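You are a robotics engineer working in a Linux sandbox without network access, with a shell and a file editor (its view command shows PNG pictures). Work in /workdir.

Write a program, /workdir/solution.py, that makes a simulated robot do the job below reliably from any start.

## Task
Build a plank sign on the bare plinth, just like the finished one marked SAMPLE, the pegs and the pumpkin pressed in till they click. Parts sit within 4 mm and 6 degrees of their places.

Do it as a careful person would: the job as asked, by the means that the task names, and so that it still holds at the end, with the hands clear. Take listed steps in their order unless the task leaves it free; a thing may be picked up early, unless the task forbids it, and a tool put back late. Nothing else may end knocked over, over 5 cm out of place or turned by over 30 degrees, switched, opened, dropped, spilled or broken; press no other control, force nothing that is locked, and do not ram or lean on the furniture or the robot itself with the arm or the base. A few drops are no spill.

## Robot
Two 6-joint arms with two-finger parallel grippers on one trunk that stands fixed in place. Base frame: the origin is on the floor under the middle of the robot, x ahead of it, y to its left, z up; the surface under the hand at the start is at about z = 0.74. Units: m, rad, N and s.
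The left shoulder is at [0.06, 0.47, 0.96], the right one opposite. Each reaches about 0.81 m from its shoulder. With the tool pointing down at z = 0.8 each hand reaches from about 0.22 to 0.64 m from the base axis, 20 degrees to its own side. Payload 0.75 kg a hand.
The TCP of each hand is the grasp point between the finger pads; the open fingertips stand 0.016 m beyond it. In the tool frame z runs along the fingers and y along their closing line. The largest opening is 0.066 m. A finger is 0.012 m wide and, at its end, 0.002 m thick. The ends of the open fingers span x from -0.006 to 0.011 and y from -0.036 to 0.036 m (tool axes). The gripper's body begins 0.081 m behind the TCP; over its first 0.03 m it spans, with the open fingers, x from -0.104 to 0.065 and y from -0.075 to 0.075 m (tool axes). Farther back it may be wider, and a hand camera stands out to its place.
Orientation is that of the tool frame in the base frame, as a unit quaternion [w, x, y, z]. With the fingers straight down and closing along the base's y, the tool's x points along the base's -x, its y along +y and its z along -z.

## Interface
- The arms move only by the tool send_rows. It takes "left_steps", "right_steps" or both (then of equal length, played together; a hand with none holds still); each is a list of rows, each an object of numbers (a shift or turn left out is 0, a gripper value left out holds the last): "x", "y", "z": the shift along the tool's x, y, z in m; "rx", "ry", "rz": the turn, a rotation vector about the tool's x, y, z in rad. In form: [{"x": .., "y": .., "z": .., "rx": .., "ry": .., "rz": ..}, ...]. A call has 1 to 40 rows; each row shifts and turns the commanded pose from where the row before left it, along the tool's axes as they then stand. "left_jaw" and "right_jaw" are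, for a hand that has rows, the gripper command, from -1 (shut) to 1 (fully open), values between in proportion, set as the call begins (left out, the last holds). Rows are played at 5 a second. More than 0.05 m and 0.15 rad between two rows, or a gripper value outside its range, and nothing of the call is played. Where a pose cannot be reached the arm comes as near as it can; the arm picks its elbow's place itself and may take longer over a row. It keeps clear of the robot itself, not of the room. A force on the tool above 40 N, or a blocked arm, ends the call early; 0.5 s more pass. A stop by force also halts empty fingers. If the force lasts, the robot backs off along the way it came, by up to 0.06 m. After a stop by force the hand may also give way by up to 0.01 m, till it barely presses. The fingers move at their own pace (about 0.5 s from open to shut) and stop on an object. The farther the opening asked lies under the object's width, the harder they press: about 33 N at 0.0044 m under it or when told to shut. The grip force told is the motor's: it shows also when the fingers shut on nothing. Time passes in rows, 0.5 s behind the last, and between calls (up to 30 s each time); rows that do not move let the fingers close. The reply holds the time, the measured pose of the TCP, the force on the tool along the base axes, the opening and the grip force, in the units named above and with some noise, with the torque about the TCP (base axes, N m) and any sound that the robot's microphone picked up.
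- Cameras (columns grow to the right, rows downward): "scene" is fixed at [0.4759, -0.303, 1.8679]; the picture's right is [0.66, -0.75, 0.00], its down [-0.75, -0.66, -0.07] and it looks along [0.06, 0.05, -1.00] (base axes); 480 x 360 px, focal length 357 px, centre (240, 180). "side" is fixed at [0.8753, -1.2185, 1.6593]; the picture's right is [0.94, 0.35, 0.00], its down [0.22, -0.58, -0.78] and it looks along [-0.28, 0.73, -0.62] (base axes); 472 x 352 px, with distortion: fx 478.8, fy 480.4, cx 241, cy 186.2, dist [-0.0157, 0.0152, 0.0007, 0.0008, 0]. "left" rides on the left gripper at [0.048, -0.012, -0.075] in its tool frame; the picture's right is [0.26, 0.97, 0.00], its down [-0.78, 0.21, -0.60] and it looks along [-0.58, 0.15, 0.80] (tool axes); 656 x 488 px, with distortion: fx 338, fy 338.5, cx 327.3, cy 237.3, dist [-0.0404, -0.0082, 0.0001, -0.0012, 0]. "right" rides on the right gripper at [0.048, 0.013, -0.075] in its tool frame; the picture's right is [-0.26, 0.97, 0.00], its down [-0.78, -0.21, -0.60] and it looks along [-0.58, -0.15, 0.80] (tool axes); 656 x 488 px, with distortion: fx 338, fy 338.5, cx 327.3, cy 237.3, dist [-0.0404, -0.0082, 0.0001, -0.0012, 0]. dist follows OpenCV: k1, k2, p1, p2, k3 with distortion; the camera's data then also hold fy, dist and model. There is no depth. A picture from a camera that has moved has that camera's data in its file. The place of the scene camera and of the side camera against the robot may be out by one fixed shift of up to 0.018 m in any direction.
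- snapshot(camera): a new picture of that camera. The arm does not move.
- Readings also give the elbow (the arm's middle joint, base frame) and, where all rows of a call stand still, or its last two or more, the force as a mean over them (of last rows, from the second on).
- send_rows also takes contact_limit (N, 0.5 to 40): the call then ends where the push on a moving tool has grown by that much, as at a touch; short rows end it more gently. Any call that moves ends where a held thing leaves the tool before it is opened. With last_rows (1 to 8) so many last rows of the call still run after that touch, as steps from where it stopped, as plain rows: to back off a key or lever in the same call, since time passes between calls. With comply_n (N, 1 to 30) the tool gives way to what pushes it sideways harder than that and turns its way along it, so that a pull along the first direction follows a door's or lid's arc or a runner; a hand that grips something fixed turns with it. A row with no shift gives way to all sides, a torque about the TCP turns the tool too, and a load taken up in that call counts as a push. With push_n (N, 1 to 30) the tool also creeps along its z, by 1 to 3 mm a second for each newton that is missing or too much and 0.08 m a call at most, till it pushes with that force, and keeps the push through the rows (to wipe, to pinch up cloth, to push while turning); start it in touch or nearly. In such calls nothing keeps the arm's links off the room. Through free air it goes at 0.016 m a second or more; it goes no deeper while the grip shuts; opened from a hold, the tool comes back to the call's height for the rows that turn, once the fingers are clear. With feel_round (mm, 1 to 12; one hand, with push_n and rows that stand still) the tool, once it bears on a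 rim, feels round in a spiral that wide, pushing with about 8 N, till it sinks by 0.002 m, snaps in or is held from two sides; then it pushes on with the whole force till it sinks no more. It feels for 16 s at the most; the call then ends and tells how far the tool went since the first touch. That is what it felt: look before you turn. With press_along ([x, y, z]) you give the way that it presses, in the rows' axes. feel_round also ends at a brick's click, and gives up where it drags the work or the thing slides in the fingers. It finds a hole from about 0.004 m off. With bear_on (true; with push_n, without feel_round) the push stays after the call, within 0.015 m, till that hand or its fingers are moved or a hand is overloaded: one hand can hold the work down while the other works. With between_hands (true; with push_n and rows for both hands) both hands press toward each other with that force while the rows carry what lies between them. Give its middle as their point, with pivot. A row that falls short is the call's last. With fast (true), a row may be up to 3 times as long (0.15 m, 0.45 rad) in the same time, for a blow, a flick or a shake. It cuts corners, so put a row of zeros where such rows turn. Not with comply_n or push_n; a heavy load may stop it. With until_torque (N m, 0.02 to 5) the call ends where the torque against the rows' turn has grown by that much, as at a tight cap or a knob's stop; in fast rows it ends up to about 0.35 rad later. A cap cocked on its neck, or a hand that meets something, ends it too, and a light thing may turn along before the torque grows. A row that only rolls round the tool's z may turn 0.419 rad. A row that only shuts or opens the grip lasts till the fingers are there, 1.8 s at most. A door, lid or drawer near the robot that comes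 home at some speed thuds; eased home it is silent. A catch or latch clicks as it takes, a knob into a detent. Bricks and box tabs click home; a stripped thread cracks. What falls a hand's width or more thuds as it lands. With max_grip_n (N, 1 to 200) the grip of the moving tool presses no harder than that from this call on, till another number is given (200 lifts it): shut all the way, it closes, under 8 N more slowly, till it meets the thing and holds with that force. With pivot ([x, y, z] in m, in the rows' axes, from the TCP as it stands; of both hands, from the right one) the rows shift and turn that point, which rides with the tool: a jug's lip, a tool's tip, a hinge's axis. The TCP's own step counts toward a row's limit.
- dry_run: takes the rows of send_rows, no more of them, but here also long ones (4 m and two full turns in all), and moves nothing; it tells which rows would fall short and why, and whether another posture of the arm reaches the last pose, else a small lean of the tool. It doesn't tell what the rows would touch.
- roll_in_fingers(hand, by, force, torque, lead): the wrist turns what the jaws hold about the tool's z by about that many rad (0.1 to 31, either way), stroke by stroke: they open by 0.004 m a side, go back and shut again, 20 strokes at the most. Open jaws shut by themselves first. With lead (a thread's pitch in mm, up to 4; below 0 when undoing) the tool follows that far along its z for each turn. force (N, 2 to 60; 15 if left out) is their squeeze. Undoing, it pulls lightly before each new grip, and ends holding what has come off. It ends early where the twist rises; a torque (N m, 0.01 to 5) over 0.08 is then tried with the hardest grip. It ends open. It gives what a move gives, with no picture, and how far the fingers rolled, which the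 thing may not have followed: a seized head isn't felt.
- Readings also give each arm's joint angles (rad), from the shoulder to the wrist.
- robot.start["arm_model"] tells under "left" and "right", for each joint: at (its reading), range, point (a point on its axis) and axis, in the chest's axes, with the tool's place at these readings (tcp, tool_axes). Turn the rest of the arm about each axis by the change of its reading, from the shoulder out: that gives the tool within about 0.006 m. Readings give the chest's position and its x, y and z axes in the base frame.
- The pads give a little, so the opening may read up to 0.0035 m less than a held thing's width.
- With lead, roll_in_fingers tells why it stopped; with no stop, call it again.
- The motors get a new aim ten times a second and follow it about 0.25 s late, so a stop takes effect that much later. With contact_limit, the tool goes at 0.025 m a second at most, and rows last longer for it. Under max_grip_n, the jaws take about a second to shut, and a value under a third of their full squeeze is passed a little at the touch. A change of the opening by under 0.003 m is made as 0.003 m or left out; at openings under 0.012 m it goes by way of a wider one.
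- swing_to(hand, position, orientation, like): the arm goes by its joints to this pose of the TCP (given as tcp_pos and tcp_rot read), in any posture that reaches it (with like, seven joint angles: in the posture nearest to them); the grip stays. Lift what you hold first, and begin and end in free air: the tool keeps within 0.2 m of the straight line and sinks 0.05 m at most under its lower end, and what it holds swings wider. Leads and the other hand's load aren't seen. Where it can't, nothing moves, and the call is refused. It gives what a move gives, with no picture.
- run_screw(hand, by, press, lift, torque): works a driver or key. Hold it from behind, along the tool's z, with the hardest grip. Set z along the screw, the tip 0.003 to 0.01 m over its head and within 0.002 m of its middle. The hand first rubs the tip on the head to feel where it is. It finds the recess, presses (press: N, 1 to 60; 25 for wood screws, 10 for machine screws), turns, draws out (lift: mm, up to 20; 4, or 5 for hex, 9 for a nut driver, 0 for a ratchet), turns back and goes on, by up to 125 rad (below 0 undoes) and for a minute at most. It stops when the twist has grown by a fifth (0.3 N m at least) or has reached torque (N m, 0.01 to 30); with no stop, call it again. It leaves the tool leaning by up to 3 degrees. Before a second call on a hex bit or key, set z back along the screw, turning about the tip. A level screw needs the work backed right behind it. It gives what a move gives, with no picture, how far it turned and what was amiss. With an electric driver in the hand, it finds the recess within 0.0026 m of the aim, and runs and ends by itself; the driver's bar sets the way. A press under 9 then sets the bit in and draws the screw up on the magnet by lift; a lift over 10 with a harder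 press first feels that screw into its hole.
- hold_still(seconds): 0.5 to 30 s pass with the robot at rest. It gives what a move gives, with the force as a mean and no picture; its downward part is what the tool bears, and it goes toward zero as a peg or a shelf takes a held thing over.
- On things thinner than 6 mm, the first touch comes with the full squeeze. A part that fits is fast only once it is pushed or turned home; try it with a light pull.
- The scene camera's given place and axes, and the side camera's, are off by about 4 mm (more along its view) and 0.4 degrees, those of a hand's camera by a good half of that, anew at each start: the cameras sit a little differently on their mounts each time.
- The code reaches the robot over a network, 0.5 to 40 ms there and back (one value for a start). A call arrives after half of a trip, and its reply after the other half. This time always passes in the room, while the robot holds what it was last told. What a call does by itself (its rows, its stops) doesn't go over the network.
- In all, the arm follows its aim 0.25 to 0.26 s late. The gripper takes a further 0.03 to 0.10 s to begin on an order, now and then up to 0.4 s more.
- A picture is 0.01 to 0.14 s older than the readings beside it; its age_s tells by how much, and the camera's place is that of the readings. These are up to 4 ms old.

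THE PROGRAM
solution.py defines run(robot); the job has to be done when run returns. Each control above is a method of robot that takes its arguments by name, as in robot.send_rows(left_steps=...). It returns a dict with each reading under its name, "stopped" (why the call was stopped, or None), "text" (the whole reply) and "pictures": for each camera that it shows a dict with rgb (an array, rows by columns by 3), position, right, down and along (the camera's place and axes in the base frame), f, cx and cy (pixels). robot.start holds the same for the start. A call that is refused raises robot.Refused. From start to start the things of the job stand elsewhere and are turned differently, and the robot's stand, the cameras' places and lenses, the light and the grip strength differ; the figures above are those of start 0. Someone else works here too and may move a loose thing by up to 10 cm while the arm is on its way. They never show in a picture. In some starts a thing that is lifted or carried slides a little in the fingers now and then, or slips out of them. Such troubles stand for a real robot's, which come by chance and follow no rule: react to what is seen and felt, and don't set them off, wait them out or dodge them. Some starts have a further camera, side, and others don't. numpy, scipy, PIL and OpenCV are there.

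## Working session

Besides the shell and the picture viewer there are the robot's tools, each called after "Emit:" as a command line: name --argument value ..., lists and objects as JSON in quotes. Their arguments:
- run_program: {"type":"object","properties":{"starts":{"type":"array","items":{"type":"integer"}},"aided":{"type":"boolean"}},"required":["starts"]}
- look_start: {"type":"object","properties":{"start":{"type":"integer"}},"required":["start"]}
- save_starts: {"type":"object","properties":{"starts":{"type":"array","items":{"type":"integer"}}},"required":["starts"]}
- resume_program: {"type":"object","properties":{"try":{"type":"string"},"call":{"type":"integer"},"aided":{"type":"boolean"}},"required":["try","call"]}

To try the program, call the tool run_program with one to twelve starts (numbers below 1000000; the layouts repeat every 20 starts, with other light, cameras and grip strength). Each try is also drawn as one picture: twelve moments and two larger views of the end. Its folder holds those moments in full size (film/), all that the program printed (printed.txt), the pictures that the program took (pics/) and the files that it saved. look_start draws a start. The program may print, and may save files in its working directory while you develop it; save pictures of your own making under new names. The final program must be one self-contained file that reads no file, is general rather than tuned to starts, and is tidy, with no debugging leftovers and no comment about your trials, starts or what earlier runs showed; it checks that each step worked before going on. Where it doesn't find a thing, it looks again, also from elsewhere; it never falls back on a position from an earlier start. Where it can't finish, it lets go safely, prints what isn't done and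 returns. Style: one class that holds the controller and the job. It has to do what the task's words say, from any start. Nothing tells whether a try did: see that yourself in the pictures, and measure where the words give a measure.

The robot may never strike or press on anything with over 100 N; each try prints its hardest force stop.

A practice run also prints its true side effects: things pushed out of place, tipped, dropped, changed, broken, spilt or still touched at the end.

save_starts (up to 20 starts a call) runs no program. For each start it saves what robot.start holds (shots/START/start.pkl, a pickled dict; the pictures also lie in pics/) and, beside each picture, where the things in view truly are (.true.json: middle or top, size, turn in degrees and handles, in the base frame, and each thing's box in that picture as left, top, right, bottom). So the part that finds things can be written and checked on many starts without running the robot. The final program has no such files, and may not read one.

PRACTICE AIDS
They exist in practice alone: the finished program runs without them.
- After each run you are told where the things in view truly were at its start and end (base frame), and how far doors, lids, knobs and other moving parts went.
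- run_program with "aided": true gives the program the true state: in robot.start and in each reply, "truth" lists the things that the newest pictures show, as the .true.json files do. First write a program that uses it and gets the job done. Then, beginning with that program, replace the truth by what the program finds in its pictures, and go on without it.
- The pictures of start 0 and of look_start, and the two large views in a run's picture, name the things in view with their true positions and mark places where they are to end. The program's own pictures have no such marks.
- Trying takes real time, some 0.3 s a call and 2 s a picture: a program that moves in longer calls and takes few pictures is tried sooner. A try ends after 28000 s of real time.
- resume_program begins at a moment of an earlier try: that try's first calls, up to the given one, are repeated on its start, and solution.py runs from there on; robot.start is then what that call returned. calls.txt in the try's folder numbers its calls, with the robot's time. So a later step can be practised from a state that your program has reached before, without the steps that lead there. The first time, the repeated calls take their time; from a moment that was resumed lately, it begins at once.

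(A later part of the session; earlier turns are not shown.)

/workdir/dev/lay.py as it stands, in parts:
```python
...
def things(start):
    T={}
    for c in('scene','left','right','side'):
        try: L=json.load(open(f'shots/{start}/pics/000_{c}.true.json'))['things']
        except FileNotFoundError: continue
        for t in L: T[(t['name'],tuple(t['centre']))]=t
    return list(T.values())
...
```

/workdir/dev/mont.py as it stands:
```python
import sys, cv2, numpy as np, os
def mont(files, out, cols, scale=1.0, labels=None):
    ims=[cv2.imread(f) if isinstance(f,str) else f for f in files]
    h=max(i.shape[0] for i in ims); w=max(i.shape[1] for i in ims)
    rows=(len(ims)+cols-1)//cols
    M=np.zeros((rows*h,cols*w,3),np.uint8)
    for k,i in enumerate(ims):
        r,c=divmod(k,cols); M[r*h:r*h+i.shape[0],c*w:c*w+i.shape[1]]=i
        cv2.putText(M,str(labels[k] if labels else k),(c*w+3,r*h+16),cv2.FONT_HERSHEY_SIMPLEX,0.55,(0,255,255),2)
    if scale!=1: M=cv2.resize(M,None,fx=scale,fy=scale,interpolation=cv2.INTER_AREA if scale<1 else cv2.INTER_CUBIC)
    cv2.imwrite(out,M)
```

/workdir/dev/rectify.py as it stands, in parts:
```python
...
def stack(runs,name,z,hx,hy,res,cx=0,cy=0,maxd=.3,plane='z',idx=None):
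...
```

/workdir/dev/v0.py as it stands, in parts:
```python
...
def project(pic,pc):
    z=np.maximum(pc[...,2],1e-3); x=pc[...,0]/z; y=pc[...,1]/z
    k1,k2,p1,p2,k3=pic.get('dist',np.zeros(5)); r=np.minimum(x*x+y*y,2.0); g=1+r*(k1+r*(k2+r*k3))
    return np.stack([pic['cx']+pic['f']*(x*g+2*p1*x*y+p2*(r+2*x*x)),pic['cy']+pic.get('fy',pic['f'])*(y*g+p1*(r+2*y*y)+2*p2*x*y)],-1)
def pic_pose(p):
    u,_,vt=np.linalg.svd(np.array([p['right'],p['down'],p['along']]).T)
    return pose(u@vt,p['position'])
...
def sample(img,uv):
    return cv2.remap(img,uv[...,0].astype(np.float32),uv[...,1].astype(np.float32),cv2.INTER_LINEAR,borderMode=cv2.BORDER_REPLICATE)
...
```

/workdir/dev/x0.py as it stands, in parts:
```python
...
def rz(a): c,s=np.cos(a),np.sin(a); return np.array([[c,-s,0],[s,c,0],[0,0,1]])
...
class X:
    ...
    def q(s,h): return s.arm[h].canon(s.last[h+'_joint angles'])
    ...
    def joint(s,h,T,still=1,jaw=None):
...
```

```bash
mkdir -p /workdir/src; cd /workdir; cat > src/a_geometry.py <<'EOF'
"""Builds the plank sign on the bare plinth with two soft arms and their cameras.

A Kalman filter holds the poses of all things and the errors of arms and cameras;
every picture updates it by fitting the things' edges. A small planner picks grasps,
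viewpoints and paths from that estimate, and each step is checked before the next.
"""
import itertools
from types import SimpleNamespace as Record

import cv2
import numpy as np
from scipy.optimize import linear_sum_assignment
from scipy.spatial import ConvexHull
from scipy.spatial.transform import Rotation

X, Y, Z = np.eye(3)
HANDS = ("left", "right")
OTHER = {"left": "right", "right": "left"}
TABLE = 0.74


# ---------------------------------------------------------------- rigid motions

def unit(v):
    v = np.asarray(v, float)
    return v / np.maximum(np.linalg.norm(v, axis=-1, keepdims=True), 1e-12)


def wrap(angle):
    return (angle + np.pi) % (2 * np.pi) - np.pi


def pose(axes=None, place=(0, 0, 0)):
    T = np.eye(4)
    T[:3, 3] = place
    if axes is not None:
        T[:3, :3] = axes
    return T


def shift(*place):
    return pose(None, np.ravel(place))


def turn(vector, about=(0, 0, 0)):
    R = cv2.Rodrigues(np.asarray(vector, float))[0]
    return pose(R, about - R @ about)


def flat(x, y, yaw, z=TABLE):
    return shift(x, y, z) @ turn(yaw * Z)


def yaw_of(T):
    return np.arctan2(T[1, 0], T[0, 0])


def inv(T):
    return pose(T[:3, :3].T, -T[:3, :3].T @ T[:3, 3])


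def move(T, points):
    return np.asarray(points) @ T[:3, :3].T + T[:3, 3]


def twist(v):
    return shift(v[:3]) @ turn(v[3:])


def untwist(T):
    return np.r_[T[:3, 3], Rotation.from_matrix(T[:3, :3]).as_rotvec()]


def between(A, B, part):
    return A @ twist(untwist(inv(A) @ B) * part)


def swing(a, b):
    """The shortest turn, as a rotation vector, from direction a to direction b."""
    axis = np.cross(a, b)
    return unit(axis) * np.arctan2(np.linalg.norm(axis), a @ b)


def adjoint(T):
    R, (x, y, z) = T[:3, :3], T[:3, 3]
    A = np.zeros((6, 6))
    A[:3, :3] = A[3:, 3:] = R
    A[:3, 3:] = np.array([[0, -z, y], [z, 0, -x], [-y, x, 0]]) @ R
    return A


# ---------------------------------------------------------------- arm kinematics

UPPER_ARM, CRANK, FOREARM, WRIST = np.hypot(0.3, 0.06), np.arctan2(0.06, 0.3), 0.3, 0.1997
FLANGE = turn(np.pi / 2 * Y) @ shift(0, 0, WRIST)
LOWEST = np.array([-2.6, -1.5, 0.42, -2.9, 0.3, -2.95])
HIGHEST = np.array([2.6, 1.15, 2.7, 2.9, 2.0, 2.95])


def links(q):
    """The frames behind each joint, and the tool's, from the shoulder."""
    waist = turn(q[0] * Z)
    upper = waist @ turn((q[1] + CRANK) * Y)
    fore = upper @ shift(0, 0, UPPER_ARM) @ turn((q[2] - CRANK - np.pi / 2) * Y)
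    roll = fore @ shift(FOREARM, 0, 0) @ turn(q[3] * X)
    pitch = roll @ turn(q[4] * Y)
    spin = pitch @ turn(q[5] * X)
    return np.array([waist, upper, fore, roll, pitch, spin, spin @ FLANGE])


def screws(frames):
    """The twist about the origin that each joint makes, one column a joint."""
    axes = frames[np.arange(6), :3, [2, 1, 1, 0, 1, 0]]
    return np.vstack([np.cross(frames[:6, :3, 3], axes).T, axes.T])


def angles(T):
    """Joint angles, elbow up, for a tool pose from the shoulder; straight if too far."""
    wrist = T[:3, 3] - T[:3, 2] * WRIST
    cosine = (wrist @ wrist - UPPER_ARM ** 2 - FOREARM ** 2) / (2 * UPPER_ARM * FOREARM)
    bend = np.arccos(min(max(cosine, -1), 1))
    waist = np.arctan2(wrist[1], wrist[0])
    lean = (np.arctan2(np.hypot(*wrist[:2]), wrist[2])
            - np.arctan2(FOREARM * np.sin(bend), UPPER_ARM + FOREARM * np.cos(bend)))
    fore = turn(waist * Z) @ turn((lean + bend - np.pi / 2) * Y)
    M = fore[:3, :3].T @ T[:3, :3] @ FLANGE[:3, :3].T
    return np.array([waist, lean - CRANK, bend + CRANK, np.arctan2(M[1, 0], -M[2, 0]),
                     np.arccos(min(max(M[0, 0], -1), 1)), np.arctan2(M[0, 1], M[0, 2])])


def pointing(place, heading, tilt=0.0, roll=0.0):
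    """A tool pose with the fingers down, then tilted toward the heading, then rolled."""
    return shift(place) @ turn(heading * Z) @ turn((np.pi - tilt) * Y) @ turn(roll * Z)

EOF
cat > src/b_shapes.py <<'EOF'

# ---------------------------------------------------------------- shapes

FACES = 14


def solid(points, colour=None):
    """A convex body: its corners and its planes, padded to a fixed count."""
    points = np.asarray(points, float)
    planes = np.unique(np.round(ConvexHull(points).equations, 6) + 0.0, axis=0)
    planes = np.vstack([planes, np.tile([0, 0, 0, -9.0], (FACES - len(planes), 1))])
    return Record(points=points, planes=planes, colour=colour)


def box(xs, ys, zs, colour=None):
    return solid(list(itertools.product(xs, ys, zs)), colour)


def block(half_x, half_y, low, high, colour=None, x=0, y=0):
    return box((x - half_x, x + half_x), (y - half_y, y + half_y), (low, high), colour)


def drum(radius, low, high, colour):
    return solid([(x, y, z) for x, y in circle(radius * 0.92, 0, 0, 8) for z in (low, high)], colour)


def oblong(half_x, half_y, x=0, y=0):
    return [(x + i * half_x, y + j * half_y) for i, j in ((-1, -1), (1, -1), (1, 1), (-1, 1))]


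def circle(radius, x, y, sides=10):
    radius /= np.cos(np.pi / sides)
    steps = np.arange(sides) * 2 * np.pi / sides
    return list(zip(x + radius * np.cos(steps), y + radius * np.sin(steps)))


def rim(outline, z, facing=Z):
    """Edges, as (start, end, normal, normal), round an opening in a level face."""
    return [((*a, z), (*b, z), facing, facing) for a, b in zip(outline, outline[1:] + outline[:1])]


def prism(outline, low, high):
    pairs = list(zip(outline, outline[1:] + outline[:1]))
    sides = [unit([b[1] - a[1], a[0] - b[0], 0]) for a, b in pairs]
    edges = []
    for i, (a, b) in enumerate(pairs):
        edges += [((*a, high), (*b, high), Z, sides[i]), ((*a, low), (*b, low), -Z, sides[i]),
                  ((*a, low), (*a, high), sides[i - 1], sides[i])]
    return edges


def skin(body, spacing):
    """Points all over a body's surface."""
    found = [body.points]
    for a, b, c in body.points[ConvexHull(body.points).simplices]:
        n = int(max(np.linalg.norm([b - a, c - a, c - b], axis=1)) / spacing * 2) + 1
        i, j = np.triu_indices(n + 1)
        found.append(a + np.outer(i, b - a) / n + np.outer(j - i, c - a) / n)
    found = np.vstack(found)
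    first = np.unique(np.round(found / spacing), axis=0, return_index=True)[1]
    return found[np.union1d(first, np.arange(len(body.points)))]


def shape(solids, edges=(), profile=None):
    """What a thing looks like: sharp edges, or the profile (r, z) of a round thing."""
    beads = []
    for number, (a, b, first, second) in enumerate(np.array(edges, float)):
        count = int(np.linalg.norm(b - a) / 0.0015) + 1
        beads += [(*(a + (b - a) * (k + 0.5) / count), *(b - a) / count, *first, *second, number)
                  for k in range(count)]
    return Record(solids=solids, beads=np.array(beads), profile=profile,
                  planes=np.array([body.planes for body in solids]),
                  cloud=np.vstack([skin(body, 0.012) for body in solids]))


def knob(radius, half_height, shaft, stem, colour):
    """A pumpkin head on a pointed shaft, about the head's middle."""
    tip = -half_height - shaft
    arc = np.linspace(-1.15, 1.15, 13)
    head = np.c_[radius * np.cos(arc) ** 0.75, half_height * np.sin(arc) * 1.04]
    pin = np.c_[[0.0011, 0.00265, 0.00265], [tip, tip + 0.007, -half_height - 0.002]]
    solids = [drum(radius, -half_height, half_height, colour), drum(0.00265, tip, -half_height, "tan"),
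              drum(0.002, half_height, half_height + stem, None)]
    made = shape(solids, profile=[(head, 0.001), (pin, 0.0)])
    made.radius, made.tip, made.half_height = radius, tip, half_height
    return made


PLINTH_TOP, SOCKET_X, SOCKET_Y, SOCKET_HALF = 0.026, 0.1, 0.022, 0.0095
POST_TOP, POST_HALF, TENON, TENON_HALF = 0.181, 0.013, 0.022, 0.009
PLANK_HALF, PLANK_HIGH, PLANKS = 0.095, 0.036, 5
RAIL_HALF, PEG_X, PUMPKIN_AT = 0.008, 0.104, (0.085, -0.026)
RAIL_Z = PLINTH_TOP + POST_TOP + RAIL_HALF
MOUTH = [(0.013, -0.0072), (0.004, -0.0072), (0.004, 0.0072), (0.013, 0.0072)]

PLINTH = shape([block(0.135, 0.05, 0, PLINTH_TOP, "dark")],
               prism(oblong(0.135, 0.05), 0, PLINTH_TOP) + rim(circle(0.0032, *PUMPKIN_AT), PLINTH_TOP)
               + [edge for x in (-SOCKET_X, SOCKET_X)
                  for edge in rim(oblong(SOCKET_HALF, SOCKET_HALF, x, SOCKET_Y), PLINTH_TOP)])
POST = shape([block(POST_HALF, POST_HALF, 0, POST_TOP, "dark"),
              block(TENON_HALF, TENON_HALF, -TENON, 0, "tan")],
             prism(oblong(POST_HALF, POST_HALF), 0, POST_TOP)
             + prism(oblong(TENON_HALF, TENON_HALF), -TENON, -0.001)[1::3]
             + prism(oblong(TENON_HALF, TENON_HALF), -TENON, -0.001)[2::3]
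             + rim(MOUTH, POST_TOP)[:3] + rim(circle(0.0032, -0.004, 0), POST_TOP)
             + [((POST_HALF, y, 0), (POST_HALF, y, POST_TOP - 0.007), X, X) for y in (-0.0046, 0.0046)])
PLANK = shape([block(PLANK_HALF, 0.004, 0, PLANK_HIGH, "paint")],
              prism(oblong(PLANK_HALF, 0.004), 0, PLANK_HIGH))
RAIL = shape([block(0.125, 0.016, -RAIL_HALF, RAIL_HALF, "dark")],
             prism(oblong(0.125, 0.016), -RAIL_HALF, RAIL_HALF)
             + [edge for x in (-PEG_X, PEG_X) for up in (-1, 1)
                for edge in rim(circle(0.00375, x, 0), up * RAIL_HALF, up * Z)])
PEG = knob(0.0157, 0.0115, 0.034, 0.007, "cream")
PUMPKIN = knob(0.0225, 0.017, 0.017, 0.011, "orange")
PLANK_RACK = shape([block(0.105, 0.12, 0, 0.013, "tan")], prism(oblong(0.105, 0.12), 0, 0.013))
PLANK_SLOTS = [shift(0, 0.052 * (k - 2), 0.006) for k in range(PLANKS)]
POST_RACK = shape([block(0.1, 0.08, 0, 0.036, "tan")],
                  prism(oblong(0.1, 0.08), 0, 0.036)
                  + [edge for x in (-0.07, 0, 0.07) for edge in rim(circle(0.0035, x, -0.05), 0.036)])
POST_SLOTS = [shift(x, 0.05, 0.036) for x in (-0.045, 0.045)]
SAMPLE = shape([block(0.135, 0.05, 0, PLINTH_TOP, "dark"),
                block(0.125, 0.016, RAIL_Z - RAIL_HALF, RAIL_Z + RAIL_HALF, "dark", y=SOCKET_Y),
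                block(0.088, 0.004, PLINTH_TOP, RAIL_Z, y=SOCKET_Y),
                block(0.019, 0.019, PLINTH_TOP, 0.065, "orange", *PUMPKIN_AT)]
               + [block(POST_HALF, POST_HALF, PLINTH_TOP, RAIL_Z, "dark", x, SOCKET_Y)
                  for x in (-SOCKET_X, SOCKET_X)]
               + [block(0.013, 0.013, RAIL_Z + RAIL_HALF, 0.248, "cream", x, SOCKET_Y) for x in (-PEG_X, PEG_X)],
               prism(oblong(0.135, 0.05), 0, PLINTH_TOP)
               + prism(oblong(0.125, 0.016, y=SOCKET_Y), RAIL_Z - RAIL_HALF, RAIL_Z + RAIL_HALF)
               + [edge for x in (-SOCKET_X, SOCKET_X) for edge in
                  prism(oblong(POST_HALF, POST_HALF, x, SOCKET_Y), PLINTH_TOP, RAIL_Z - RAIL_HALF)[2::3]])

OPENING = 0.066
FINGER = shape([solid([(x, y, 0.016) for x in (-0.003, 0.0105) for y in (0, 0.0025)]
                      + [(x, y, -0.045) for x in (-0.031, 0.023) for y in (0, 0.026)]),
                box((-0.031, 0.023), (0, 0.032), (-0.08, -0.045))])
PALM = shape([box((-0.037, 0.027), (-0.075, 0.075), (-0.098, -0.076)),
              box((0.03, 0.066), (-0.026, 0.026), (-0.1, -0.073)),
              box((-0.115, -0.037), (-0.027, 0.027), (-0.14, -0.095)),
              box((-0.037, 0.035), (-0.036, 0.036), (-0.225, -0.098))])
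LOWER_LINK = shape([box((-FOREARM - 0.03, 0.025), (-0.036, 0.036), (-0.036, 0.036))])
UPPER_LINK = shape([box((-0.07, 0.03), (-0.045, 0.045), (-0.12, UPPER_ARM + 0.03))])
PLATFORM = shape([box((-0.4, 0.19), (-0.7, 0.7), (0.7, 0.84))])
MIRROR = np.diag([1.0, -1, 1, 1])

EOF
cat > dev/col.py <<'EOF'
import sys; sys.path.insert(0,'dev')
import json,glob,numpy as np,cv2
from v0 import project,pic_pose,move,inv,sample,pose,rz
from lay import things
np.set_printoptions(precision=2,suppress=True,linewidth=200)
def load(f):
    p=json.load(open(f[:-4]+'.json')); p['rgb']=cv2.imread(f)[...,::-1].copy(); return p
def feat(c):
    L=np.log(c+12.); return np.stack([L[...,0]-L[...,2],L[...,0]+L[...,2]-2*L[...,1],L.mean(-1)],-1)
import pickle
acc={}
def add(k,v): acc.setdefault(k,[]).append(v)
for run,st in(('004_start0',0),('006_start7',7),('006_start8',8)):
  out,TH,_=pickle.load(open(f'dev/ba_{run}.pkl','rb'))
  for o in out[::2]:
    if o['good']<.75: continue
    p=o['pic']; C=o['C']; F=feat(p['rgb'].astype(np.float32)); top=F[:150].reshape(-1,3); t=np.median(top[top[:,0]<np.percentile(top[:,0],40)],0)
    def at(P):
        pc=move(inv(C),P); uv=project(p,pc); ok=(pc[:,2]>.05)&(uv[:,0]>3)&(uv[:,0]<650)&(uv[:,1]>3)&(uv[:,1]<130)
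        return (sample(F,uv[ok][None])[0]-t) if ok.sum()>=max(1,len(P)//4) else None
    for th in things(st):
        n=th['name']; c=np.array(th['centre']); T=pose(rz(np.radians(th['yaw'])),c); g=np.random.default_rng(0).uniform(-1,1,(30,3))
        if 'bare' in n: P=move(T,g*[.12,.04,0]+[0,0,.013])
        elif 'rail' in n: P=move(T,g*[.1,.01,0]+[0,0,.008])
        elif 'post and' in n: P=move(T,g*[.09,.03,0]+[0,-.04,.018])
        elif n.endswith(' plank'): P=move(T,g*[.08,.001,0]+[0,0,.018])
        elif 'orange wooden' in n: P=c+g*.004
        else: continue
        v=at(P)
        if v is not None: add(n,np.median(v,0))
    add('table',t); add('finger',np.median(F[300:400,40:120].reshape(-1,3),0)-t)
for k,v in acc.items(): print(k,len(v),np.median(v,0),np.std(v,0))
from mont import mont
ims=[]
for s in(20,24,27):
    p=load(f'runs/008_start{s}/pics/002_scene.png'); F=feat(p['rgb'].astype(np.float32)); g=np.random.default_rng(0).uniform([.25,-.5,.74],[.8,.5,.74],(2000,3))
    v=sample(F,project(p,move(inv(pic_pose(p)),g))[None])[0]; t=np.median(v[v[:,0]<np.percentile(v[:,0],60)],0); print(t)
    k=cv2.kmeans((F-t).reshape(-1,3)[::7].astype(np.float32),10,None,(3,30,.01),2,cv2.KMEANS_PP_CENTERS); print(np.c_[k[2],np.bincount(k[1].ravel())][np.argsort(k[2][:,0])].round(2).tolist())
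EOF
python dev/col.py
```

```text
bare sign plinth 20 [ 0.66  0.04 -0.35] [0.04 0.01 0.05]
table 88 [-0.17  0.04  5.03] [0.07 0.04 0.15]
finger 88 [ 0.32 -0.02 -1.27] [0.05 0.02 0.19]
sign cap rail 20 [ 0.69  0.03 -0.32] [0.04 0.01 0.05]
orange wooden pumpkin 12 [ 1.38  0.09 -0.24] [0.1  0.05 0.11]
post and peg rack 28 [ 0.76 -0.17  0.  ] [0.03 0.01 0.07]
yellow plank 13 [ 1.23 -0.69  0.09] [0.14 0.04 0.02]
white plank 14 [ 0.2  -0.01  0.48] [0.04 0.03 0.08]
green plank 6 [ 0.49 -0.53 -0.22] [0.02 0.01 0.02]
red plank 7 [ 1.08  0.62 -0.42] [0.05 0.02 0.07]
orange plank 3 [ 1.44  0.05 -0.23] [0.02 0.03 0.05]
[-0.13  0.08  5.13]
[[0.01, -0.0, 0.0, 6545.0], [0.03, 0.0, -0.26, 959.0], [0.06, 0.0, 0.18, 2745.0], [0.26, -0.01, -0.61, 3974.0], [0.27, -0.01, -0.84, 2644.0], [0.34, 0.0, -1.34, 427.0], [0.5, -0.13, 0.15, 5670.0], [0.74, -0.07, -0.21, 1191.0], [0.87, -0.04, -0.82, 425.0], [1.72, -0.04, -1.34, 106.0]]
[-0.17  0.06  4.97]
[[0.01, 0.01, -0.08, 3607.0], [0.04, -0.0, 0.12, 5978.0], [0.26, -0.0, -0.58, 3243.0], [0.28, -0.01, -0.79, 2505.0], [0.34, -0.01, -1.11, 574.0], [0.54, -0.13, 0.15, 5940.0], [0.65, -0.15, -0.08, 1474.0], [0.77, -0.02, -0.34, 863.0], [0.9, -0.01, -0.8, 399.0], [1.73, -0.39, -0.9, 103.0]]
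[-0.19  0.    4.97]
[[-0.01, -0.0, -0.01, 7933.0], [0.02, 0.01, -0.28, 1362.0], [0.06, 0.01, 0.19, 2582.0], [0.24, -0.01, -0.81, 2463.0], [0.24, -0.0, -0.63, 2671.0], [0.33, -0.03, -1.19, 329.0], [0.5, -0.13, 0.18, 5090.0], [0.73, -0.06, -0.25, 1650.0], [0.77, -0.02, -0.86, 453.0], [1.47, -0.09, -0.79, 153.0]]
```

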